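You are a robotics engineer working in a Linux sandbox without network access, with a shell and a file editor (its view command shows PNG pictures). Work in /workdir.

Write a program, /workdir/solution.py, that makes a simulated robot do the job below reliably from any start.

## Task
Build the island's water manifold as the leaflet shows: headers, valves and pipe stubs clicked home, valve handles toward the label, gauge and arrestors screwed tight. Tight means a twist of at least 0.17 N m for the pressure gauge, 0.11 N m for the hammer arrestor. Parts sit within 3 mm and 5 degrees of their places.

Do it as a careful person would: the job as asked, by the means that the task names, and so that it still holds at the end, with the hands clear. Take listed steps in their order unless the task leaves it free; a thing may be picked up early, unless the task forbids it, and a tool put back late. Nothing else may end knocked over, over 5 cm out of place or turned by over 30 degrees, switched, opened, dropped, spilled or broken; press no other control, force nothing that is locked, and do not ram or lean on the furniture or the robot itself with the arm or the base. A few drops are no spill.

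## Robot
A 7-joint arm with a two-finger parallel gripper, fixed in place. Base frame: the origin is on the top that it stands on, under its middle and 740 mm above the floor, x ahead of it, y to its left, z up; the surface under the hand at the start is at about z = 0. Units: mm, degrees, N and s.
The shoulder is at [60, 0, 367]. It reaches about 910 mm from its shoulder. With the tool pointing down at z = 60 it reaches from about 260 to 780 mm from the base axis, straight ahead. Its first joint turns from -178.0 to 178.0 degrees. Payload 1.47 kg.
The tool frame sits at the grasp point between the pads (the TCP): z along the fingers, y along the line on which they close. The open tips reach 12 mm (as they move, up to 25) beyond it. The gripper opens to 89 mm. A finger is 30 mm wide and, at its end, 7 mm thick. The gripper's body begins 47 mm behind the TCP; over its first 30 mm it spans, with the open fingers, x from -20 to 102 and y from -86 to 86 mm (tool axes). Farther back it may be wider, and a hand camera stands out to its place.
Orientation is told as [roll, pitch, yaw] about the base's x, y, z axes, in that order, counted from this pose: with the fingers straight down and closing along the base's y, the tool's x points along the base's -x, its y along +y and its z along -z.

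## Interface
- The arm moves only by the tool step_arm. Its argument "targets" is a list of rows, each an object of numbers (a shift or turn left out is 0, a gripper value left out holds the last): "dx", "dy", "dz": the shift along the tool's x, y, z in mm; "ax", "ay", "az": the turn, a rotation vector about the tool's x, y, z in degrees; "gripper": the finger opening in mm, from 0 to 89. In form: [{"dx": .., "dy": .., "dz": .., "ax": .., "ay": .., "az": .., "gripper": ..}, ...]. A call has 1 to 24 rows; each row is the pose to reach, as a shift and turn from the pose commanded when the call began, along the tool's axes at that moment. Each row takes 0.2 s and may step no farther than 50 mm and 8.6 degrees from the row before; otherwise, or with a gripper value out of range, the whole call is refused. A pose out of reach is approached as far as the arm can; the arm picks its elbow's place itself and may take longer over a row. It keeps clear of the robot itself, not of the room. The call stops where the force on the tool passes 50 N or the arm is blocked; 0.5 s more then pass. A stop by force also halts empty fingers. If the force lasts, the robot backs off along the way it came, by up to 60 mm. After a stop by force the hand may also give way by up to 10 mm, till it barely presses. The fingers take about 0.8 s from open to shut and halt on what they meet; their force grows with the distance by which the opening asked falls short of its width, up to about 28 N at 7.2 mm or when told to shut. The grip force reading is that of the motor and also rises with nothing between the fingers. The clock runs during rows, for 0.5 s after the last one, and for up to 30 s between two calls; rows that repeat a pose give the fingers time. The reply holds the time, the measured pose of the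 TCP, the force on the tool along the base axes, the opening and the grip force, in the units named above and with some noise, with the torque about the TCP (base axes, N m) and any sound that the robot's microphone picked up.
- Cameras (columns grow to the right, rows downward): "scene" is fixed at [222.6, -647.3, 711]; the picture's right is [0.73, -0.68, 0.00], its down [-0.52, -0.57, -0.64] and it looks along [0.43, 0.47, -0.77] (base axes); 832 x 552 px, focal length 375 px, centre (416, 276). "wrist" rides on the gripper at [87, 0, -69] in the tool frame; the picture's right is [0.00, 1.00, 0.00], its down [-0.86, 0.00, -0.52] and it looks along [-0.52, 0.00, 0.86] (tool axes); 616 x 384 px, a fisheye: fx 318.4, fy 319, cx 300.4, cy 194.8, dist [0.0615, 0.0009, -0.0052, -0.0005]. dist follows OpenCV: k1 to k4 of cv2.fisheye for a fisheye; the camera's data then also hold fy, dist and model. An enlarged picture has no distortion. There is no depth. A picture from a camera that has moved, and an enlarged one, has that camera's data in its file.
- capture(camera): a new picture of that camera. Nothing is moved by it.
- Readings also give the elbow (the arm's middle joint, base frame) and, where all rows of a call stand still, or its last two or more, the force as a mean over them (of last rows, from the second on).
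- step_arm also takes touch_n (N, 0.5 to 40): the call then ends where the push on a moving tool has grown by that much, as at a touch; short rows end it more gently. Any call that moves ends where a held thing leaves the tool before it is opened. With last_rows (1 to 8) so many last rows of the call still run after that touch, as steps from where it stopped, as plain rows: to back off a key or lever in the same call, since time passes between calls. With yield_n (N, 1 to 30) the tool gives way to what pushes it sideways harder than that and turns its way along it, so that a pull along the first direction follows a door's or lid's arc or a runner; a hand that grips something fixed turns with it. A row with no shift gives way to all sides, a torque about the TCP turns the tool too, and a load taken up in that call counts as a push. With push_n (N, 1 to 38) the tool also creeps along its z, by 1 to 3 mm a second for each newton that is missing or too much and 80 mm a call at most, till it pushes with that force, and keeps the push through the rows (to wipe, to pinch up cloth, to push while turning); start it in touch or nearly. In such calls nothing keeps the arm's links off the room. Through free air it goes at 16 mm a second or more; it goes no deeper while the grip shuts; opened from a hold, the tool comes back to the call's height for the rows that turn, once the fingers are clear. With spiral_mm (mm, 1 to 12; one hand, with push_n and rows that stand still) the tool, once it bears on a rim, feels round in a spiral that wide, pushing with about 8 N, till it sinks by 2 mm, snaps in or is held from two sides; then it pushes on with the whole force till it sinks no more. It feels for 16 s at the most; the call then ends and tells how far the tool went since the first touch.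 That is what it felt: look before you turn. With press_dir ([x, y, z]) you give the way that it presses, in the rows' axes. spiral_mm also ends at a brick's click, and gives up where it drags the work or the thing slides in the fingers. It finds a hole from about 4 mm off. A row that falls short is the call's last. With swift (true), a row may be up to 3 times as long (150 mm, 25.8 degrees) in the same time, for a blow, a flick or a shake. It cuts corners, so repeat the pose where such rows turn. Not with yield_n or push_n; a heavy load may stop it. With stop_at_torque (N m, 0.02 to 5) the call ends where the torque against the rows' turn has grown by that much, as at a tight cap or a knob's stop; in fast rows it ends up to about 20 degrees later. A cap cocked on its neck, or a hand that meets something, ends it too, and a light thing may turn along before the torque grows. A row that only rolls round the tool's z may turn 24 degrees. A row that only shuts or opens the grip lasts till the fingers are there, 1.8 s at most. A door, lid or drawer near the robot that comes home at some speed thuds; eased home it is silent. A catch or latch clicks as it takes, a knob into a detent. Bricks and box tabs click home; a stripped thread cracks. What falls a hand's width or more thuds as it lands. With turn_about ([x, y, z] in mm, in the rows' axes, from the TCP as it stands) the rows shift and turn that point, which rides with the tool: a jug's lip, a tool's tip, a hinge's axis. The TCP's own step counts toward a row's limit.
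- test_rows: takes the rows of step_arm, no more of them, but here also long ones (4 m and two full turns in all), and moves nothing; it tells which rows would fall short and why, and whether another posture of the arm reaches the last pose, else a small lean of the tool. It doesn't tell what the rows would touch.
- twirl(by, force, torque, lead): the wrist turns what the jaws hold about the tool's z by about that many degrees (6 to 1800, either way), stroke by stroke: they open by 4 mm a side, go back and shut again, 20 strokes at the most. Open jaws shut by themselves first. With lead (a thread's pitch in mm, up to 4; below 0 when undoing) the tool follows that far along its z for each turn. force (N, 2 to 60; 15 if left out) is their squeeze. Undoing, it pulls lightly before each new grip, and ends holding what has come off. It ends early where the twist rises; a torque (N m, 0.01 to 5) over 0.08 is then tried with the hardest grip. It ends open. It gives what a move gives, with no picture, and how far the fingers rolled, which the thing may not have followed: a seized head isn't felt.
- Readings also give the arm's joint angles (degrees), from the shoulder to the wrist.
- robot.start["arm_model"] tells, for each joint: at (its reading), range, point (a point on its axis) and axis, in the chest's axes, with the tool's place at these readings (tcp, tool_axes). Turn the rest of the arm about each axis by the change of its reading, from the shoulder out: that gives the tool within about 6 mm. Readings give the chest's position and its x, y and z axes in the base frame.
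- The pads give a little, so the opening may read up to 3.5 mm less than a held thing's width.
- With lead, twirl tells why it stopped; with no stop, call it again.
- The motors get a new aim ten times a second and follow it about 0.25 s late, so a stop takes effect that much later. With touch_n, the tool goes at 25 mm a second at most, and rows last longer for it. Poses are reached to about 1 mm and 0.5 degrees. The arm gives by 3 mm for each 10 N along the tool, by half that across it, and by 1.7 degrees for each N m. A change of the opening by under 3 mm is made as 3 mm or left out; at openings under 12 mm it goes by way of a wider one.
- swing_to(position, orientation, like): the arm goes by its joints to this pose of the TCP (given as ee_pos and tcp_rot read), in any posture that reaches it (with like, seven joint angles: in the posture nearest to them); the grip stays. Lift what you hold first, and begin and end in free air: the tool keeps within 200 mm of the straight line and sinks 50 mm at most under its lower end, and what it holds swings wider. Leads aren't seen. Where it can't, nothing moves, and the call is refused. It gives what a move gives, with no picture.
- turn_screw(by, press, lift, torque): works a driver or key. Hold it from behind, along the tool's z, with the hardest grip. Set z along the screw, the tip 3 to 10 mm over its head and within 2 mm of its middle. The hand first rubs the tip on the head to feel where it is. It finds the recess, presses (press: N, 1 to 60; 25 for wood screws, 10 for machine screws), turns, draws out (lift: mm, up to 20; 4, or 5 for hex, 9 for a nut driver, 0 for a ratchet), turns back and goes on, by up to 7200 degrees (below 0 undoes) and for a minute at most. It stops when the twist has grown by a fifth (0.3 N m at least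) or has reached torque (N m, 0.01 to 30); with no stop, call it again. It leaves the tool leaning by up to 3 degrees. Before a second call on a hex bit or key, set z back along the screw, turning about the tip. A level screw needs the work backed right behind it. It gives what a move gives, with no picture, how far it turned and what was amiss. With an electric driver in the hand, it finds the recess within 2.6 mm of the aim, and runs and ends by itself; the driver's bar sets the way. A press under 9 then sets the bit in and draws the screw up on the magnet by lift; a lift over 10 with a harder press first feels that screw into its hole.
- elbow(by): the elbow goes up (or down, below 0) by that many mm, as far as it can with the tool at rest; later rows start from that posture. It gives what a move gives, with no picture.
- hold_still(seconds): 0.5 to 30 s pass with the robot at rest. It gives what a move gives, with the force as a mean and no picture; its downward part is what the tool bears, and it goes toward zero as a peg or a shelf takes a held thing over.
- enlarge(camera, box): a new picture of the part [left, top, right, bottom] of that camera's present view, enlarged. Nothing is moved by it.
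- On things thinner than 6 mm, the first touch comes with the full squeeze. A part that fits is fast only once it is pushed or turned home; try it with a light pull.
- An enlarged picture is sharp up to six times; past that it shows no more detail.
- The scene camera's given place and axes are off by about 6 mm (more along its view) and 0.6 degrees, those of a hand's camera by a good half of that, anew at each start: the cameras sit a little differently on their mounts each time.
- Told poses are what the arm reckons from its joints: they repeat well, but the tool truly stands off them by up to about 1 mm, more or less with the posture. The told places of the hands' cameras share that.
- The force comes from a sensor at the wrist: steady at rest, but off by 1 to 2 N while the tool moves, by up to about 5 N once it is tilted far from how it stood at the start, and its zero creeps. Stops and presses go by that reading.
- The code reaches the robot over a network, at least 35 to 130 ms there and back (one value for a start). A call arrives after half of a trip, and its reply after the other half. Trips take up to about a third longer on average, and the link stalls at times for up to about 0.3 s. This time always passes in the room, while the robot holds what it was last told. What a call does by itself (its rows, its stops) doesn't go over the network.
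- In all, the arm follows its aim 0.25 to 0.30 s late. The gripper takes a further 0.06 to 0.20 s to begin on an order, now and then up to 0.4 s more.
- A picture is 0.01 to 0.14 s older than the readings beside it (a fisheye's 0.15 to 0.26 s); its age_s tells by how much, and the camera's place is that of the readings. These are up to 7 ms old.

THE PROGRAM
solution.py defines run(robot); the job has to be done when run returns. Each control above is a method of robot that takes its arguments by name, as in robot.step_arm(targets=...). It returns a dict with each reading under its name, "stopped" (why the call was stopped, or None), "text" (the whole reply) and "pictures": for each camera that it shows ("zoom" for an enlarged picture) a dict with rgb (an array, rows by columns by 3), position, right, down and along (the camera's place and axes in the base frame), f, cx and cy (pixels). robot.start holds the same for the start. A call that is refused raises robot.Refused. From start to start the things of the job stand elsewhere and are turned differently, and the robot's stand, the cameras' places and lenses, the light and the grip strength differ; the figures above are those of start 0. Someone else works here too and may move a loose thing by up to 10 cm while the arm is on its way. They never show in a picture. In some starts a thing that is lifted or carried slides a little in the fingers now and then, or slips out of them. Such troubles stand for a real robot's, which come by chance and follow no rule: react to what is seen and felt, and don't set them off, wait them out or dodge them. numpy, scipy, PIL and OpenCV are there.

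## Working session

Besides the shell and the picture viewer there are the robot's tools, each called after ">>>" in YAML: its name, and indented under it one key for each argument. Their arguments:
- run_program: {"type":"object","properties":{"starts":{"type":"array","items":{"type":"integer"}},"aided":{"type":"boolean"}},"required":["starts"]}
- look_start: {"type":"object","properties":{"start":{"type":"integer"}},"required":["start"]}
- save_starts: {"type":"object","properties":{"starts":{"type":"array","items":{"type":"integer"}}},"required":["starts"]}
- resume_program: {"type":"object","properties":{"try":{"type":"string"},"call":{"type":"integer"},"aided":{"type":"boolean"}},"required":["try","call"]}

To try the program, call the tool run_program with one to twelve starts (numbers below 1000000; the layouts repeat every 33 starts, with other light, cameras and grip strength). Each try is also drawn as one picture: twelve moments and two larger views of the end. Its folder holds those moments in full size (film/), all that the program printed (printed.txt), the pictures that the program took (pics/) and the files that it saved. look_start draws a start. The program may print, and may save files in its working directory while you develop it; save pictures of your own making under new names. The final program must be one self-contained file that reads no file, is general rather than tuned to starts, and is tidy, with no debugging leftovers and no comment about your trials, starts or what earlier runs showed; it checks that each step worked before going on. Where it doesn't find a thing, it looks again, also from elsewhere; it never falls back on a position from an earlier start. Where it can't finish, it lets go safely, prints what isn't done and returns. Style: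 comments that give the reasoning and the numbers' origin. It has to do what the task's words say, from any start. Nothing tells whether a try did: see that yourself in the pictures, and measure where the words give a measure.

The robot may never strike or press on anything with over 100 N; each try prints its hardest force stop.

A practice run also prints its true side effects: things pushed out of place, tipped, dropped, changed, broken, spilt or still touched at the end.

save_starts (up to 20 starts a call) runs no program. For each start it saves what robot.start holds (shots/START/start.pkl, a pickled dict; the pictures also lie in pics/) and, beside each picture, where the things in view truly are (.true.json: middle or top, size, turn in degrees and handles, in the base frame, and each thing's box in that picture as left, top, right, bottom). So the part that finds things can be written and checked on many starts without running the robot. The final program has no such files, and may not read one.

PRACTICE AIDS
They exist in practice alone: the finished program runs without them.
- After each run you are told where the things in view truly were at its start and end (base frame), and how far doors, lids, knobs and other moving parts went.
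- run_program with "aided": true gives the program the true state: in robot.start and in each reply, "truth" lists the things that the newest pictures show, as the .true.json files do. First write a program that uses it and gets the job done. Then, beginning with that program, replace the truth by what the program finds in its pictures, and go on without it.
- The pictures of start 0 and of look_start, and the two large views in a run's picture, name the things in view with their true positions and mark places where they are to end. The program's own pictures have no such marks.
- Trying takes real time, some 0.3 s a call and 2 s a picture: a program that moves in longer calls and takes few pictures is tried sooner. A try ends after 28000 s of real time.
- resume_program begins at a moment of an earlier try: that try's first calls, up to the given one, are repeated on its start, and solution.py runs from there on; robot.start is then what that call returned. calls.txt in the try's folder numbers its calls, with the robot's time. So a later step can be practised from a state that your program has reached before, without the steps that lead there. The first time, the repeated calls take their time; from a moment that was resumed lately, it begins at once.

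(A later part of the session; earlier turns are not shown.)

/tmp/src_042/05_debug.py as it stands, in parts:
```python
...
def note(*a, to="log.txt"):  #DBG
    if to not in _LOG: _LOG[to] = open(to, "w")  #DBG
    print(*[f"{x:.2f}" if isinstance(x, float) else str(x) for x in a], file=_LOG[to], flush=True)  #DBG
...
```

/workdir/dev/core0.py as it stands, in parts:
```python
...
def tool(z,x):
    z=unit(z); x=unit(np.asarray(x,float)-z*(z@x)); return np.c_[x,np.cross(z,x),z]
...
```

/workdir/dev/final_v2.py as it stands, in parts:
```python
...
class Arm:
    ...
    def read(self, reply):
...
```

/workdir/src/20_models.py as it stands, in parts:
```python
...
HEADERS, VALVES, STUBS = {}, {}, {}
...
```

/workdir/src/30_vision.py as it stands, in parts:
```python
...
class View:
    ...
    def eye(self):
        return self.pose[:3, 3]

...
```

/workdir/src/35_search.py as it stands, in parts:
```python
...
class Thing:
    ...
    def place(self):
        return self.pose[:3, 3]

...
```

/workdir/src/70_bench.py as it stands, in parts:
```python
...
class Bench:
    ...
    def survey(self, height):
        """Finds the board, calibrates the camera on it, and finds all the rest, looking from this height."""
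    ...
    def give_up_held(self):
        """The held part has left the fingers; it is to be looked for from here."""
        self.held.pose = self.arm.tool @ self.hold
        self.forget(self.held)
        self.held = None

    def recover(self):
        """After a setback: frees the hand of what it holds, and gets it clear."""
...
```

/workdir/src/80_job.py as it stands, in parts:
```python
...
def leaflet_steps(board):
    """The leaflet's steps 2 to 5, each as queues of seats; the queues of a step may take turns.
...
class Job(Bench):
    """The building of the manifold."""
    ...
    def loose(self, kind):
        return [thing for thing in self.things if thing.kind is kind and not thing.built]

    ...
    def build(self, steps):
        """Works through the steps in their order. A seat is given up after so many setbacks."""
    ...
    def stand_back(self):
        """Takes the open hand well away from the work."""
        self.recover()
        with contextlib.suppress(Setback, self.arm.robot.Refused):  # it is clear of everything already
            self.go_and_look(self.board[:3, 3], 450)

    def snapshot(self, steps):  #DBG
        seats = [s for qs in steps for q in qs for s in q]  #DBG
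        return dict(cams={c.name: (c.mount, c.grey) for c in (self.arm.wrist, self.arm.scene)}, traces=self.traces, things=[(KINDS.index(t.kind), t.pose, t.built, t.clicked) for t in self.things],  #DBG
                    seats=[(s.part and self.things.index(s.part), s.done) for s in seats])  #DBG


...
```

```bash
cd /workdir && ls && cat RESUME && md5sum solution.py dev/final_v2.py && ls src dev && cat dev/build.py
```

```text
RESUME
__pycache__
dev
log.txt
pics
runs
shots
solution.py
src
start0
/workdir/runs/050_start135312/state_1511.1.pkl
job = Job(arm.robot)
job.survey(520)
steps = leaflet_steps(job.things[0])
blue, red = steps[0][0][0], steps[0][1][0]
part = job.loose(HEADERS['red'])[0]
part.pose, part.built, part.clicked, red.part, red.done, blue.tried = red.pose, True, True, part, True, True
job.build(steps[:1])
job.stand_back()
print(blue.done, blue.setbacks)
48fd799ae55b12cd34fb5383ae07c30b  solution.py
06bd4fa5b165c908da5559455e1bb9db  dev/final_v2.py
dev:
base0.py
build.py
cal0.py
channel.py
core0.py
det.py
edit.py
ev.py
exp.sh
extreme.py
final_v1.py
final_v2.py
fix0.npy
fix0b.npy
hold.py
holds.py
ins.py
kin0.py
lg
lib.py
lint.py
mont.py
near.py
plan0.py
planning_with_pushing.py
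py
resume_channel.txt
rig.py
sb
show.py
slips.py
strip.py
vis0.py

src:
00_about.py
05_debug.py
10_geometry.py
20_models.py
30_vision.py
35_search.py
40_kinematics.py
45_grasps.py
50_planning.py
60_arm.py
70_bench.py
80_job.py
import sys,glob,re
src=''.join(open(f).read() for f in sorted(glob.glob('/workdir/src/*.py')))
if 'final' in sys.argv:
    src=''.join(l for l in src.splitlines(True) if '#DBG' not in l)
    src=re.sub(r'\n{4,}','\n\n\n',src)
    src=re.sub(r'\n{2,}(# -{20,}\n# \w)',r'\n\n\n\1',src)
    src=re.sub(r'\n{3,}( +\S)',r'\n\n\1',src)
open('/workdir/solution.py','w').write(src); compile(src,'s','exec'); print(len(src.splitlines()),'lines')
```

```bash
cd /workdir && mv RESUME dev/resume_last.txt && cp dev/final_v2.py solution.py && md5sum solution.py && cat src/05_debug.py && grep -n "#DBG" src/80_job.py | head -40 && tail -60 src/80_job.py
```

```text
06bd4fa5b165c908da5559455e1bb9db  solution.py
import numpy as np, pickle, time, traceback, os, resource  #DBG
_LOG = {}  #DBG
np.set_printoptions(precision=1, suppress=True, linewidth=200)  #DBG
def note(*a, to="log.txt"):  #DBG
    if to not in _LOG: _LOG[to] = open(to, "w")  #DBG
    print(*[f"{x:.2f}" if isinstance(x, float) else str(x) for x in a], file=_LOG[to], flush=True)  #DBG
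_N = [0, None, None, None]  #DBG
def trace(arm, control, k, r, aim):  #DBG
    o = {a: b for a, b in k.items() if a not in ("targets", "position", "orientation", "like", "seconds", "press_dir")}  #DBG
    x = {a: str(b)[:90] for a, b in r.items() if b and (a in ("stopped", "heard") or a.startswith("out of"))}  #DBG
    note(r["t"], control, len(k.get("targets", "")) or "", o or "", arm.tool[:3, 3], "e", (arm.tool - aim)[:3, 3], "F", arm.force, "M", (arm.torque * 100).round(), "w", arm.width, "q", arm.joints.round().astype(int), x or "", to="trace.txt")  #DBG
    if x: note("   !", r["t"], control, o or "", x)  #DBG
    _N[0] = r["t"]  #DBG
def off(A, B):  #DBG
    return f"d={B[:3, 3] - A[:3, 3]} r={rotation_vector(B @ inverse(A))}"  #DBG
def record(tag, arm, views, kind, T, others, fitted, met):  #DBG
    number = lambda solids: next(i for i, k in enumerate(KINDS) if k.solids is solids)  #DBG
    pickle.dump(dict(tag=tag, t=_N[0], cams={c.name: (c.mount, c.grey) for c in (arm.wrist, arm.scene)}, kind=KINDS.index(kind), T=T, fitted=fitted, met=met, others=[(number(s), P) for s, P in others], width=arm.width, truth=_N[2], drift=_N[3], tool=arm.tool,  #DBG
                     views=[(np.array(v.picture["position"]), np.array(v.picture["along"]), v.picture["f"], int(v.picture["rgb"][::16, ::16].sum()), v.carrier, v.state) for v in views]), open("fits.pkl", "ab"))  #DBG
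def guarded(f):  #DBG
    def g(robot):  #DBG
        try: (resumed if os.path.exists("/workdir/RESUME") else f)(robot)  #DBG
        except Exception: note(traceback.format_exc()); print("CRASH", traceback.format_exc()[-300:])  #DBG
        note("END t", _N[0], "cpu", time.process_time(), "MB", resource.getrusage(0).ru_maxrss // 1024)  #DBG
    return g  #DBG
def resumed(robot):  #DBG
    path, script = open("/workdir/RESUME").read().split("\n", 1)  #DBG
    class Again:  #DBG
        start = dict(robot.hold_still(seconds=0.5), pictures={c: robot.capture(camera=c)["pictures"][c] for c in ("wrist", "scene")})  #DBG
        def __getattr__(self, name): return getattr(robot, name)  #DBG
    d, job = pickle.load(open(path, "rb")), Job(Again())  #DBG
    for c in (job.arm.wrist, job.arm.scene): c.mount, c.grey = d["cams"][c.name]  #DBG
    for i, T, built, clicked in d["things"]: job.things.append(Thing(KINDS[i], T, built)); job.things[-1].clicked = clicked  #DBG
    job.traces, steps = d["traces"], leaflet_steps(job.things[0])  #DBG
    seats = [s for qs in steps for q in qs for s in q]  #DBG
    for s, (part, done) in zip(seats, d["seats"]): s.part, s.done = part and job.things[part], done  #DBG
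    exec(script, dict(globals(), job=job, steps=steps, seats=seats, arm=job.arm))  #DBG
100:        note("plan", thing.kind, thing.place, direct and direct[0], "t", _N[0])  #DBG
104:            note("  layover", plan and (round(plan[0], 1), plan[3][:3, 3]))  #DBG
146:        note("  roll", thing.kind, thing.place, stroke, off(stance.tool, arm.tool), arm.force - unloaded)  #DBG
148:        note("  rolled", off(stance.tool, arm.tool), arm.force - unloaded)  #DBG
173:            first = arm.tool  #DBG
175:            note("  insert", kind, "of", depth, aside[:2], "F", arm.force - unloaded, (first - T)[:3, 3], off(T, arm.tool), "tilt", angle_between(T[:3, 2], -Z))  #DBG
201:        note("  pushed", off(T, arm.tool), arm.force - unloaded, arm.snaps - snaps)  #DBG
239:        note("  touch", off(stance.tool, arm.tool), arm.force - unloaded, "tilt", angle_between(stance.tool[:3, 2], -Z), "w", arm.width)  #DBG
246:                note("  rocked", radius, off(stance.tool, arm.tool), arm.force - unloaded)  #DBG
247:        note("  pressed", off(stance.tool, arm.tool), arm.force - unloaded, arm.snaps - snaps)  #DBG
265:        note("  turning", thing.kind, span, arm.joints.round())  #DBG
287:                note("  stroke", round(total + turned), twist, "F", arm.force - unloaded, "z", arm.tool[2, 3] - T[2, 3])  #DBG
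319:            note("  measure", kind, len(views), met, off(T, fitted))  #DBG
320:            record("measure", self.arm, views, kind, T, others, fitted, met)  #DBG
341:        note("  swivel", angle, "tilt", angle_between(stance.tool[:3, 2], -Z), "w", arm.width, arm.force)  #DBG
359:            note("  spin", spin)  #DBG
374:            note("  lean", lean)  #DBG
454:            note("DONE", seat.kind, "t", _N[0], "cpu", time.process_time())  #DBG
456:            note("SETBACK", seat.kind, setback, "t", _N[0])  #DBG
472:                pickle.dump(self.snapshot(steps), open(f"state_{_N[0]:.1f}.pkl", "wb"))  #DBG
481:    def snapshot(self, steps):  #DBG
482:        seats = [s for qs in steps for q in qs for s in q]  #DBG
483:        return dict(cams={c.name: (c.mount, c.grey) for c in (self.arm.wrist, self.arm.scene)}, traces=self.traces, things=[(KINDS.index(t.kind), t.pose, t.built, t.clicked) for t in self.things],  #DBG
484:                    seats=[(s.part and self.things.index(s.part), s.done) for s in seats])  #DBG
487:@guarded  #DBG
495:            note("SETBACK survey", setback)  #DBG
509:        note(traceback.format_exc())  #DBG
            seat.setbacks += 1
            seat.trouble = setback
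            if thing or seat.part:
                (thing or seat.part).mishaps += 1
            self.recover()

    def build(self, steps):
        """Works through the steps in their order. A seat is given up after so many setbacks."""
        for queues in steps:
            while True:
                waiting = [[seat for seat in queue if not seat.done and seat.setbacks < PATIENCE
                            and (not isinstance(seat.base, Seat) or seat.base.done)] for queue in queues]
                seats = [queue[0] for queue in waiting if queue]
                if not seats:
                    break
                pickle.dump(self.snapshot(steps), open(f"state_{_N[0]:.1f}.pkl", "wb"))  #DBG
                self.advance(seats)

    def stand_back(self):
        """Takes the open hand well away from the work."""
        self.recover()
        with contextlib.suppress(Setback, self.arm.robot.Refused):  # it is clear of everything already
            self.go_and_look(self.board[:3, 3], 450)

    def snapshot(self, steps):  #DBG
        seats = [s for qs in steps for q in qs for s in q]  #DBG
        return dict(cams={c.name: (c.mount, c.grey) for c in (self.arm.wrist, self.arm.scene)}, traces=self.traces, things=[(KINDS.index(t.kind), t.pose, t.built, t.clicked) for t in self.things],  #DBG
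                    seats=[(s.part and self.things.index(s.part), s.done) for s in seats])  #DBG


@guarded  #DBG
def run(robot):
    job = Job(robot)
    for height in (520, 570, 470):
        try:
            job.survey(height)
            break
        except (Setback, robot.Refused) as setback:
            note("SETBACK survey", setback)  #DBG
            trouble = setback
    else:
        print(f"Nothing is done: {trouble}.")
        return
    steps = leaflet_steps(job.things[0])
    seats = [seat for queues in steps for queue in queues for seat in queue]
    try:
        job.build(steps)
        # The hand has worked close by the stubs and their valves' handles, so each is looked at once more.
        for seat in seats:
            seat.done &= seat.kind.name != "stub"
        job.build(steps)
    except Exception as error:  # whatever it is, the hand still has to let go and get clear
        note(traceback.format_exc())  #DBG
        print(f"The work is broken off: {error!r}.")
    job.stand_back()
    for seat in seats:
        if not seat.done:
            print(f"Not done: one {seat.kind} ({seat.trouble}).")
    if all(seat.done for seat in seats):
        print("The manifold is built.")
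```

```bash
cd /workdir && python3 - <<'E'
import glob,re
src=''.join(open(f).read() for f in sorted(glob.glob('/workdir/src/*.py')))
src=''.join(l for l in src.splitlines(True) if '#DBG' not in l)
src=re.sub(r'\n{4,}','\n\n\n',src)
src=re.sub(r'\n{2,}(# -{20,}\n# \w)',r'\n\n\n\1',src)
src=re.sub(r'\n{3,}( +\S)',r'\n\n\1',src)
open('/tmp/v3.py','w').write(src)
E
diff dev/final_v2.py /tmp/v3.py; ls runs/057_start144477 | head; sed -n 135,185p runs/057_start144477/calls.txt | cut -c1-150; ls -la --time-style=full-iso runs | tail -5
```

```text
292c292,294
<     HEADERS[_colour] = Kind("header", _colour, 1, header_shape(_colour), [UPRIGHT, LYING, turn(X, -90)])
---
>     # A header that has fallen may also stand on the flat ends of its spigots.
>     HEADERS[_colour] = Kind("header", _colour, 1, header_shape(_colour), [UPRIGHT, LYING, turn(X, -90)],
>                             [turn(X, 180)])
1195c1197
<             (5, -6, -18, 18, 30, 41, 55, -35), (0, -20, 20, -38, 38, -52, 52, -62, 62, -75, 75, -90, 90),
---
>             (5, -6, -18, 18, 30, 41, 55, -35), (0, -20, 20, -38, 38, -52, 52, -62, 62, -75, 75, -90, 90, -128, 128),
calls.txt
film
film.png
pics
printed.txt
solution.py
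135 232.8 s hold_still
136 232.9 s enlarge
137 235.1 s step_arm
138 237.3 s step_arm
139 240.5 s step_arm
140 241.7 s step_arm
141 243.7 s step_arm
142 245.7 s step_arm
143 247.7 s step_arm
144 248.7 s step_arm
145 252.0 s swing_to
146 253.4 s swing_to
147 254.7 s swing_to
148 257.9 s step_arm
149 259.2 s step_arm
150 260.8 s swing_to
151 262.3 s swing_to
152 263.9 s step_arm
153 264.9 s hold_still
154 265.0 s enlarge
155 267.0 s swing_to
156 268.5 s swing_to
157 270.0 s swing_to
158 271.0 s hold_still
159 271.1 s enlarge
160 273.2 s swing_to
161 274.4 s swing_to
162 275.5 s hold_still
163 275.5 s enlarge
164 278.1 s swing_to
165 279.1 s hold_still
166 279.2 s capture
167 284.1 s swing_to
168 285.1 s hold_still
169 285.2 s capture
170 291.5 s swing_to
171 293.2 s swing_to
172 294.9 s swing_to
173 295.9 s hold_still
174 296.0 s capture
175 302.2 s swing_to
176 303.3 s hold_still
177 303.3 s capture
178 309.3 s swing_to
179 310.4 s hold_still
180 310.4 s capture
181 314.9 s swing_to
182 317.3 s swing_to
183 318.3 s hold_still
184 318.4 s capture
185 321.6 s swing_to
drwxr-xr-x   4 agent agent 4096 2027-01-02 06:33:52.880536259 +0000 058_start569302
drwxr-xr-x   4 agent agent 4096 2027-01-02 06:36:09.724542031 +0000 058_start61207
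drwxr-xr-x   4 agent agent 4096 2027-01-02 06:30:44.900528330 +0000 058_start777781
drwxr-xr-x   4 agent agent 4096 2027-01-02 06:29:13.288524466 +0000 058_start958424
drwxr-xr-x   4 agent agent 4096 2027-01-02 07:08:16.060623280 +0000 059_start144477
```

```bash
cd /workdir && grep -n "traces\|def forget\|def recover\|def search\|def loose\|def advance\|rare" src/*.py | cut -c1-170 && sed -n 395,462p src/80_job.py
```

```text
src/05_debug.py:34:    job.traces, steps = d["traces"], leaflet_steps(job.things[0])  #DBG
src/20_models.py:101:    def __init__(self, name, colour, count, solids, tips, rare_tips=(), foot=0):
src/20_models.py:109:        self.rests = [self.resting(tip, foot) for tip in tips] + [self.resting(tip) for tip in rare_tips]
src/30_vision.py:186:    def search(self, reach):
src/70_bench.py:19:        self.traces = []  # the places at which things were lost from sight
src/70_bench.py:169:    def forget(self, thing):
src/70_bench.py:173:        self.traces.append(thing.place * (1, 1, 0))
src/70_bench.py:184:            while self.traces:
src/70_bench.py:185:                place = self.traces.pop()
src/70_bench.py:201:        self.traces.clear()
src/70_bench.py:209:        if self.traces:
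src/70_bench.py:357:    def recover(self):
src/80_job.py:76:    def loose(self, kind):
src/80_job.py:434:    def advance(self, seats):
src/80_job.py:443:                self.restock(KINDS if self.traces else [seat.kind for seat in seats if not self.loose(seat.kind)])
src/80_job.py:483:        return dict(cams={c.name: (c.mount, c.grey) for c in (self.arm.wrist, self.arm.scene)}, traces=self.traces, things=[(KINDS.index(t.kind), t.pose
            else:
                thing.pose = seen
            raise Setback(f"the {thing.kind} has not stayed in its seat")
        if name in TWISTS:
            self.tighten(thing)
        elif not thing.clicked:
            if thing.presses % 2 == 0:
                # It has to come out again; a valve or a stub to be tried with its other end.
                seat.part, thing.built = None, False
                thing.pose = seen @ END_OVER_END if thing.kind.two_ended else seen
            raise Setback(f"the {thing.kind} does not click home")
        elif name == "header":
            # The clips fix all but its place along them.
            thing.pose = seat.pose @ pose(X * carry(inverse(seat.pose), seen[:3, 3])[0])
        elif name == "valve":
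            self.aim_handle(seat, seen)
        else:
            self.set_upright(seat, seen)
            self.aim_handle(seat.base, self.measure(seat.bearer))  # the stub may have turned its valve
        seat.done = True

    # ----- the whole -----

    def reclaim(self, seat):
        """Looks whether a part that has got lost is in its seat after all, or lies on it."""
        thing = Thing(seat.kind, shifted(seat.pose, Z * 6 * (seat.setbacks // 2 % 3)))
        thing.mishaps = int(seat.setbacks)
        self.things.append(thing)  # the hand keeps clear of it meanwhile
        try:
            seen = self.measure(thing)
        finally:
            self.things.remove(thing)
        if seen is not None:
            self.things.append(thing)
            thing.pose, thing.built = seen, np.linalg.norm((seen - seat.pose)[:2, 3]) < 3
            if thing.built:
                turned = seen if thing.kind.two_ended else seat.pose
                seat.part, thing.pose = thing, pose(seat.pose[:3, 3], turned[:3, :3])

    def advance(self, seats):
        """Does the next thing toward filling one of these seats."""
        seat, thing = seats[0], None
        try:
            for seat in seats:
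                if seat.tried and not seat.part and self.missing(seat.kind):
                    self.reclaim(seat)
            seat = next((seat for seat in seats if seat.part), seats[0])
            if not seat.part:
                self.restock(KINDS if self.traces else [seat.kind for seat in seats if not self.loose(seat.kind)])
                seat, thing = self.easiest(seats)
                # A part that lies loose in or across the seat has to go first.
                room = Thing(seat.kind, seat.pose)
                thing = next((other for other in self.things if not other.built and other.kind.name in FITS
                              and room.gap(other.points).min() < 10), thing)
                if not (self.fetch(seat, thing) if thing.kind is seat.kind else self.move_aside(thing)):
                    seat.setbacks, seat.trouble = seat.setbacks + 0.5, "no way to its seat was found"
                    return
                self.insert(seat)
            self.make_fast(seat)
            note("DONE", seat.kind, "t", _N[0], "cpu", time.process_time())  #DBG
        except (Setback, self.arm.robot.Refused) as setback:
            note("SETBACK", seat.kind, setback, "t", _N[0])  #DBG
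            seat.setbacks += 1
            seat.trouble = setback
            if thing or seat.part:
                (thing or seat.part).mishaps += 1
            self.recover()
```

```bash
cd /workdir && sed -n 160,260p src/70_bench.py && cat > RESUME <<'E'
/workdir/runs/050_start135312/state_1511.1.pkl
job = Job(arm.robot)
job.survey(520)
steps = leaflet_steps(job.things[0])
pickle.dump(job.snapshot(steps), open("state_survey.pkl", "wb"))
print([(str(t.kind), t.place.round().tolist()) for t in job.things if t.kind.name == "header"])
E
python3 dev/build.py
```

```text
        T, met = refit(useful, thing, others, self.level(thing))
        note("  confirm", thing.kind, thing.place, met, max(shares), off(thing.pose, T), to="fits.txt")  #DBG
        record("confirm", self.arm, useful, thing.kind, thing.pose, others, T, met)  #DBG
        # The gauge's dark case hardly shows on a dark bench. Where a thing is gone, 0.2 shows at most.
        if met >= (0.35 if thing.kind is GAUGE else CONFIRMED):
            thing.pose = T
            return True
        return False if max(shares) > 0.6 else None

    def forget(self, thing):
        note("lost sight of", thing.kind, thing.place)  #DBG
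        self.things.remove(thing)
        self.phantoms.append(thing)
        self.traces.append(thing.place * (1, 1, 0))

    def review(self, views, things):
        """Brings these things up to date, and forgets those that are no longer where they were."""
        for thing in [thing for thing in things if not thing.built]:
            if self.confirm(views, thing) is False and thing.kind is not LEAFLET:
                self.forget(thing)

    def restock(self, kinds):
        """Looks for things of these kinds that are missing: where they were lost, then all over."""
        def looks():
            while self.traces:
                place = self.traces.pop()
                yield self.go_and_look(place, 380)
                yield self.go_and_look(place, 300, bearing=azimuth(place - SHOULDER) + 100)
            yield from self.views_of_bench(SURVEY)

        views, more = [], looks()
        while any(self.missing(kind) for kind in kinds):
            view = next(more, None)
            if view is None:
                # What is left may lie in shadow: take a poorer match, to be checked from close by.
                self.add_missing(views, 0.9)
                break
            self.review([view], [thing for thing in self.things if np.linalg.norm(thing.place - view.eye) < 560])
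            view.strike_out(self.things)
            views.append(view)
            self.add_missing(views[-2:])
        self.traces.clear()

    def inspect(self, thing):
        """Looks over a part and its surroundings. Returns the view."""
        view = self.go_and_look(thing.place, 180 + thing.kind.radius)
        reach = 140 + thing.kind.radius  # of the hand, round the part's middle
        self.review([view], [other for other in self.things
                             if np.linalg.norm(other.place - thing.place) < reach + other.kind.radius])
        if self.traces:
            raise Setback("something is no longer where it was")
        return view

    # ----- taking and setting down -----

    def pick(self, thing, grasp, stance, overview):
        """Takes a part and lifts it clear."""
        arm, planned = self.arm, thing.pose
        # The camera looks through between the fingers.
        roomy = stance.opening < 50 and self.space(thing).hand_cost(stance.above, 50, 0 * Z) == 0
        self.travel(stance.joints, 50 if roomy else stance.opening)
        view = arm.look(thing.place, thing.kind.radius + 25)
        if self.confirm([view], thing) is False:
            self.forget(thing)
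            raise Setback(f"the {thing.kind} is no longer where it was")
        alone = thing.pose
        if np.linalg.norm(alone[:3, 3] - planned[:3, 3]) < 3:
            self.confirm([view, overview], thing)
        note("  pick", thing.kind, thing.place, "alone", off(planned, alone), "both", off(planned, thing.pose))  #DBG
        # The plan moves with the part over the bench, but keeps its height and its slant.
        lengthwise = 2 if abs(planned[2, 2]) < 0.9 else 0
        yaw = 0 if thing.kind.round and lengthwise == 0 else (
            azimuth(thing.pose[:3, lengthwise]) - azimuth(planned[:3, lengthwise]) + 180) % 360 - 180
        shift = (thing.place - planned[:3, 3]) * (1, 1, 0)
        if np.linalg.norm(shift) > 5 or abs(yaw) > 6:  # more than the open fingers have to spare
            raise Setback(f"the {thing.kind} has shifted")
        thing.pose = pose(shift) @ turn(Z, yaw, planned[:3, 3]) @ planned
        T = thing.pose @ grasp.pose
        exit_shifts = self.space(thing).way_out(thing, T, grasp.width)
        if exit_shifts is None:
            raise Setback(f"the {thing.kind} is stuck under the robot's plate")
        arm.grip(stance.opening)
        arm.settle(shifted(T, stance.way * 32))
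        arm.move(T, 2.5, touch_n=5)
        if arm.miss(T) > 3:
            raise Setback(f"the fingers met something on their way to the {thing.kind}")
        aim = carry(inverse(arm.tool), T[:3, 3])
        arm.grip(0)
        note("  gripped", arm.width, "of", grasp.width, "aim", aim, "F", arm.force, "tilt", angle_between(T[:3, 2], -Z), "open", stance.opening)  #DBG
        # The pads give, so the opening may read up to 3.5 mm under the part's width.
        if not grasp.width - 4 < arm.width < grasp.width + 2:
            if arm.empty:
                self.forget(thing)
            arm.grip(stance.opening)
            raise Setback(f"the fingers did not close on the {thing.kind}")
        # Closing has drawn the part into the middle between the fingers.
        self.held, self.hold = thing, pose(aim * (1, 0, 1)) @ inverse(grasp.pose)
        for shift in exit_shifts:
            arm.move(shifted(T, shift), 4, touch_n=15)
        arm.move(shifted(T, sum(exit_shifts[-1:]) + Z * 30), 5, touch_n=20)
        if arm.stopped and not arm.empty:
2753 lines
```

>>> resume_program:
  try: "057_start144477"
  call: 1

```text
start 144477: the program ran to its end; ended at 85 s after 48 calls; force stops 0; side effects: none; picture: runs/060_start144477/film.png
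truly, at the start (base frame, mm): cold header middle [292.0, 40.0, 31.0], turned -5.0 degrees; hot header middle [294.0, 130.0, 31.0], turned 7.0 degrees; hammer arrestor middle [451.0, 80.0, 12.0], turned -178.0 degrees; hammer arrestor middle [153.0, 270.0, 13.0], turned 147.0 degrees; pressure gauge middle [411.0, 277.0, 26.0], turned -61.0 degrees; blue valve middle [85.0, -573.0, 13.0], turned -40.0 degrees; blue valve middle [103.0, -473.0, 13.0], turned 141.0 degrees; blue valve middle [407.0, -719.0, 13.0], turned -94.0 degrees; red valve middle [493.0, -538.0, 13.0], turned 18.0 degrees; red valve middle [336.0, -460.0, 13.0], turned -152.0 degrees; blue pipe stub middle [220.0, -625.0, 48.0], turned -90.0 degrees; blue pipe stub middle [320.0, -625.0, 48.0], turned -90.0 degrees; blue pipe stub middle [420.0, -625.0, 48.0], turned -90.0 degrees; red pipe stub middle [270.0, -625.0, 48.0], turned -90.0 degrees; red pipe stub middle [370.0, -625.0, 48.0], turned -90.0 degrees
truly, at the end (base frame, mm): cold header middle [292.0, 40.0, 31.0], turned -5.0 degrees; hot header middle [294.0, 130.0, 31.0], turned 7.0 degrees; hammer arrestor middle [451.0, 80.0, 12.0], turned -178.0 degrees; hammer arrestor middle [153.0, 270.0, 13.0], turned 147.0 degrees; pressure gauge middle [411.0, 277.0, 26.0], turned -61.0 degrees; blue valve middle [85.0, -573.0, 13.0], turned -40.0 degrees; blue valve middle [103.0, -473.0, 13.0], turned 141.0 degrees; blue valve middle [407.0, -719.0, 13.0], turned -94.0 degrees; red valve middle [493.0, -538.0, 13.0], turned 18.0 degrees; red valve middle [336.0, -460.0, 13.0], turned -152.0 degrees; blue pipe stub middle [220.0, -625.0, 48.0], turned -90.0 degrees; blue pipe stub middle [320.0, -625.0, 48.0], turned -90.0 degrees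; blue pipe stub middle [420.0, -625.0, 48.0], turned -90.0 degrees; red pipe stub middle [270.0, -625.0, 48.0], turned -90.0 degrees; red pipe stub middle [370.0, -625.0, 48.0], turned -90.0 degrees; manifold leaflet middle [529.0, -237.0, 133.0], turned -96.0 degrees
[('blue header', [291.0, 43.0, 21.0]), ('red header', [293.0, 132.0, 21.0])]
```

```bash
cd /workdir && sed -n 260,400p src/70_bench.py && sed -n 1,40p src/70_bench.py
```

```text
        if arm.stopped and not arm.empty:
            arm.move(T, 3, touch_n=5)
            self.let_go(stance)
            raise Setback(f"the {thing.kind} does not come free")
        self.still_held()
        arm.move(shifted(T, sum(exit_shifts[-1:]) * (1 - Z) + stance.way * LIFT), 20)

    def still_held(self):
        if self.arm.empty:
            raise Setback("the part slipped out of the fingers")

    def sight(self, base, point):
        """How far a fixed thing lies off its supposed place near this point, as the hand now sees it.

        The arm's reckoning is off by up to 1 mm, and differently in each posture.
        """
        self.held.pose = self.arm.tool @ self.hold
        view = self.arm.look(point, np.clip(0.6 * base.kind.radius, 45, 200))
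        others = neighbours(self.others(base), base.kind, base.pose)
        freedoms = [(X, None, 1.2), (Y, None, 1.2), (Z, None, 0.3)]
        fitted, met = fit([view], base.kind.solids, base.pose, freedoms, 4, others)
        note("  sight", base.kind, met, off(base.pose, fitted))  #DBG
        record("sight", self.arm, [view], base.kind, base.pose, others, fitted, met)  #DBG
        return (fitted - base.pose)[:3, 3] * (met > CONFIRMED)

    def check_hold(self, drift, at_seat):
        """Measures how the part sits in the fingers, in which it may have slid or tipped.

        drift is how far the seat lies off its supposed place, by the arm's present reckoning.
        """
        self.still_held()
        arm, kind = self.arm, self.held.kind
        middle = carry(arm.tool, self.hold[:3, 3])
        views = [arm.look(middle, min(kind.radius + 12, 110))]
        _N[1] = _N[2]  #DBG
        if self.scene_usable and at_seat:  # it was calibrated on the board, and is 5 mm off elsewhere
            views.append(arm.look_from_afar(middle, kind.radius + 20))
            views[1].pose = shifted(views[1].pose, drift)
        _N[2] = (_N[1] or []) + (_N[2] or []); _N[3] = drift  #DBG
        T = arm.tool @ self.hold
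        others = neighbours(self.others(self.held), kind, T)
        fitted = refit_held(views, kind, T, arm.width, others)
        record("hold", arm, views, kind, T, others, fitted, 0)  #DBG
        if fitted is None:
            raise Setback(f"the {kind} can't be made out in the fingers")
        self.hold = inverse(arm.tool) @ fitted

    def bring(self, goals, height, base):
        """Carries the held part to this height over the best goal, which lies on the base, if any.

        Returns that goal, the stance, and the pose of the tool that takes the part there.
        """
        width, drift = self.arm.width, np.zeros(3)
        for looked in (False, True):
            self.still_held()
            put = self.space().put(Grasp(inverse(self.hold), round(width), 0), goals, self.arm.joints)
            if put is None:
                raise Setback(f"the {self.held.kind} can't be put there as it is held")
            _, goal, stance = put
            if self.arm.miss(stance.above) > 60 + LIFT * looked:
                self.travel(stance.joints)
                looked = False
            if not looked:
                self.arm.settle(shifted(stance.tool, Z * height))
                if base:
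                    drift = self.sight(base, goal[:3, 3] - Z * (30 + 20 * (base.kind.name == "valve")))
                self.check_hold(drift, base is not None)
            # The goal stays unless the part has slid so far that another is better.
            goals = [(cost - 2 * (T is goal), T) for cost, T in goals]
        return goal, stance, shifted(goal, drift) @ inverse(self.hold)

    def let_go(self, stance):
        """Opens the fingers and draws the hand back."""
        self.held.pose = self.arm.tool @ self.hold
        self.held = None
        self.arm.grip(stance.opening)
        self.arm.shift(stance.way * 20, 4, touch_n=12)
        self.arm.shift(stance.way * (LIFT - 20), 15, touch_n=12)

    def set_down(self, goals):
        """Sets the held part down on the bench, gently, at one of these goals."""
        thing = self.held
        # If it has slid in the grip, the fingers may reach the bench first; it then drops the last bit.
        goals = [(cost + drop / 2, shifted(T, Z * drop)) for cost, T in goals for drop in (0, 3, 9)]
        _, stance, T = self.bring(goals, 35, None)
        self.arm.settle(shifted(T, Z * 20))
        self.arm.move(shifted(T, -Z * 1.5), 2, touch_n=4)
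        note("  set down", thing.kind, T[:3, 3], "short by", self.arm.tool[2, 3] - T[2, 3], self.arm.force)  #DBG
        self.let_go(stance)
        thing.pose = at_rest(thing.kind, thing.pose, 0)

    def give_up_held(self):
        """The held part has left the fingers; it is to be looked for from here."""
        self.held.pose = self.arm.tool @ self.hold
        self.forget(self.held)
        self.held = None

    def recover(self):
        """After a setback: frees the hand of what it holds, and gets it clear."""
        arm = self.arm
        if self.held and arm.empty:
            self.give_up_held()
        if self.held:
            try:
                # A part that sticks in its seat comes out, or slides from the fingers, within 45 N.
                clear = shifted(arm.aim, Z * 40)
                for _ in range(3):
                    if arm.miss(clear) > 3:
                        arm.move(clear, 5, touch_n=15)
                space = self.space()
                self.set_down([(0, T) for spot in space.free_spots(arm.tool[:3, 3])
                               for T in space.perches(self.held.kind, spot)])
            except (Setback, arm.robot.Refused):
                note("  recover:", traceback.format_exc().splitlines()[-1])  #DBG
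                # With no better place in reach, it is lowered till it touches what is under it.
                if not arm.empty:
                    arm.shift(-Z * arm.tool[2, 3], 3, touch_n=4)
                    arm.grip(arm.width + 10)
                self.give_up_held()
        if arm.tool[2, 3] < 200:
            arm.shift(unit(Z - arm.tool[:3, 1] * arm.tool[2, 1]) * min(LIFT, 200 - arm.tool[2, 3]), 6, touch_n=15)

# ---------------------------------------------------------------------------------------------
# Keeping track of the things on the bench, and moving them
# ---------------------------------------------------------------------------------------------

CONFIRMED = 0.5  # the share of its outline that has to show where a thing is thought to be
OVER_ALL = 300  # the leaflet, the tallest thing, is 265 mm high
# Six looks from 520 mm cover the bench; in the board's frame.
SURVEY = [(-400, -110), (-400, 230), (0, 230), (400, 230), (400, -110), (0, 0)]


class Bench:
    """What is known of the bench, and the handling of its parts."""

    def __init__(self, robot):
        self.arm = Arm(robot)
        self.things = []
        self.held, self.hold = None, None  # the part in the fingers, and its pose in the tool's frame
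        self.traces = []  # the places at which things were lost from sight
        self.phantoms = []  # and those things
        self.scene_usable = True

    @property
    def board(self):
        return self.things[0].pose

    def others(self, thing):
        return [other for other in self.things if other is not thing]

    def space(self, without=None):
        """The obstacles. Till the leaflet has been found, the arm stays above its height."""
        seen = any(thing.kind is LEAFLET for thing in self.things)
        return Space(self.others(without or self.held), 0 if seen else OVER_ALL)

    def missing(self, kind):
        return kind.count - sum(thing.kind is kind for thing in self.things)

    def travel(self, joints, opening=89):
        """Swings to a posture. Empty fingers go no wider than the opening for which there is room there."""
        arm = self.arm
```

```bash
cd /workdir && cat > RESUME <<'E'
/workdir/runs/060_start144477/state_survey.pkl
blue, red = steps[0][0][0], steps[0][1][0]
part = job.loose(HEADERS['red'])[0]
part.pose, part.built, part.clicked, red.part, red.done = red.pose, True, True, part, True
job.held, job.hold = job.loose(HEADERS['blue'])[0], np.eye(4)
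note("width", arm.width, arm.empty, arm.tool[:3, 3])
job.give_up_held()
job.recover()
job.build(steps[:1])
job.stand_back()
print(blue.done, blue.setbacks)
E
python3 dev/build.py
```

```text
2753 lines
```

>>> resume_program:
  try: "057_start144477"
  call: 154

```text
start 144477: the program ran to its end; ended at 883 s after 236 calls; force stops 1, the hardest at 50 N; side effects: none; picture: runs/061_start144477/film.png
truly, at the start (base frame, mm): cold header middle [292.0, 40.0, 31.0], turned -5.0 degrees; hot header middle [294.0, 130.0, 31.0], turned 7.0 degrees; hammer arrestor middle [451.0, 80.0, 12.0], turned -178.0 degrees; hammer arrestor middle [153.0, 270.0, 13.0], turned 147.0 degrees; pressure gauge middle [411.0, 277.0, 26.0], turned -61.0 degrees; blue valve middle [85.0, -573.0, 13.0], turned -40.0 degrees; blue valve middle [103.0, -473.0, 13.0], turned 141.0 degrees; blue valve middle [407.0, -719.0, 13.0], turned -94.0 degrees; red valve middle [493.0, -538.0, 13.0], turned 18.0 degrees; red valve middle [336.0, -460.0, 13.0], turned -152.0 degrees; blue pipe stub middle [220.0, -625.0, 48.0], turned -90.0 degrees; blue pipe stub middle [320.0, -625.0, 48.0], turned -90.0 degrees; blue pipe stub middle [420.0, -625.0, 48.0], turned -90.0 degrees; red pipe stub middle [270.0, -625.0, 48.0], turned -90.0 degrees; red pipe stub middle [370.0, -625.0, 48.0], turned -90.0 degrees
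truly, at the end (base frame, mm): cold header middle [215.0, -204.0, 52.0], turned -90.0 degrees; hot header middle [315.0, -240.0, 52.0], turned -90.0 degrees; hammer arrestor middle [451.0, 80.0, 12.0], turned -178.0 degrees; hammer arrestor middle [153.0, 270.0, 13.0], turned 147.0 degrees; pressure gauge middle [411.0, 277.0, 26.0], turned -61.0 degrees; blue valve middle [85.0, -573.0, 13.0], turned -40.0 degrees; blue valve middle [103.0, -473.0, 13.0], turned 141.0 degrees; blue valve middle [407.0, -719.0, 13.0], turned -94.0 degrees; red valve middle [493.0, -538.0, 13.0], turned 18.0 degrees; red valve middle [336.0, -460.0, 13.0], turned -152.0 degrees; blue pipe stub middle [220.0, -625.0, 48.0], turned -90.0 degrees; blue pipe stub middle [320.0, -625.0, 48.0], turned -90.0 degrees; blue pipe stub middle [420.0, -625.0, 48.0], turned -90.0 degrees; red pipe stub middle [270.0, -625.0, 48.0], turned -90.0 degrees; red pipe stub middle [370.0, -625.0, 48.0], turned -90.0 degrees; manifold leaflet middle [529.0, -237.0, 133.0], turned -96.0 degrees
True 6
```

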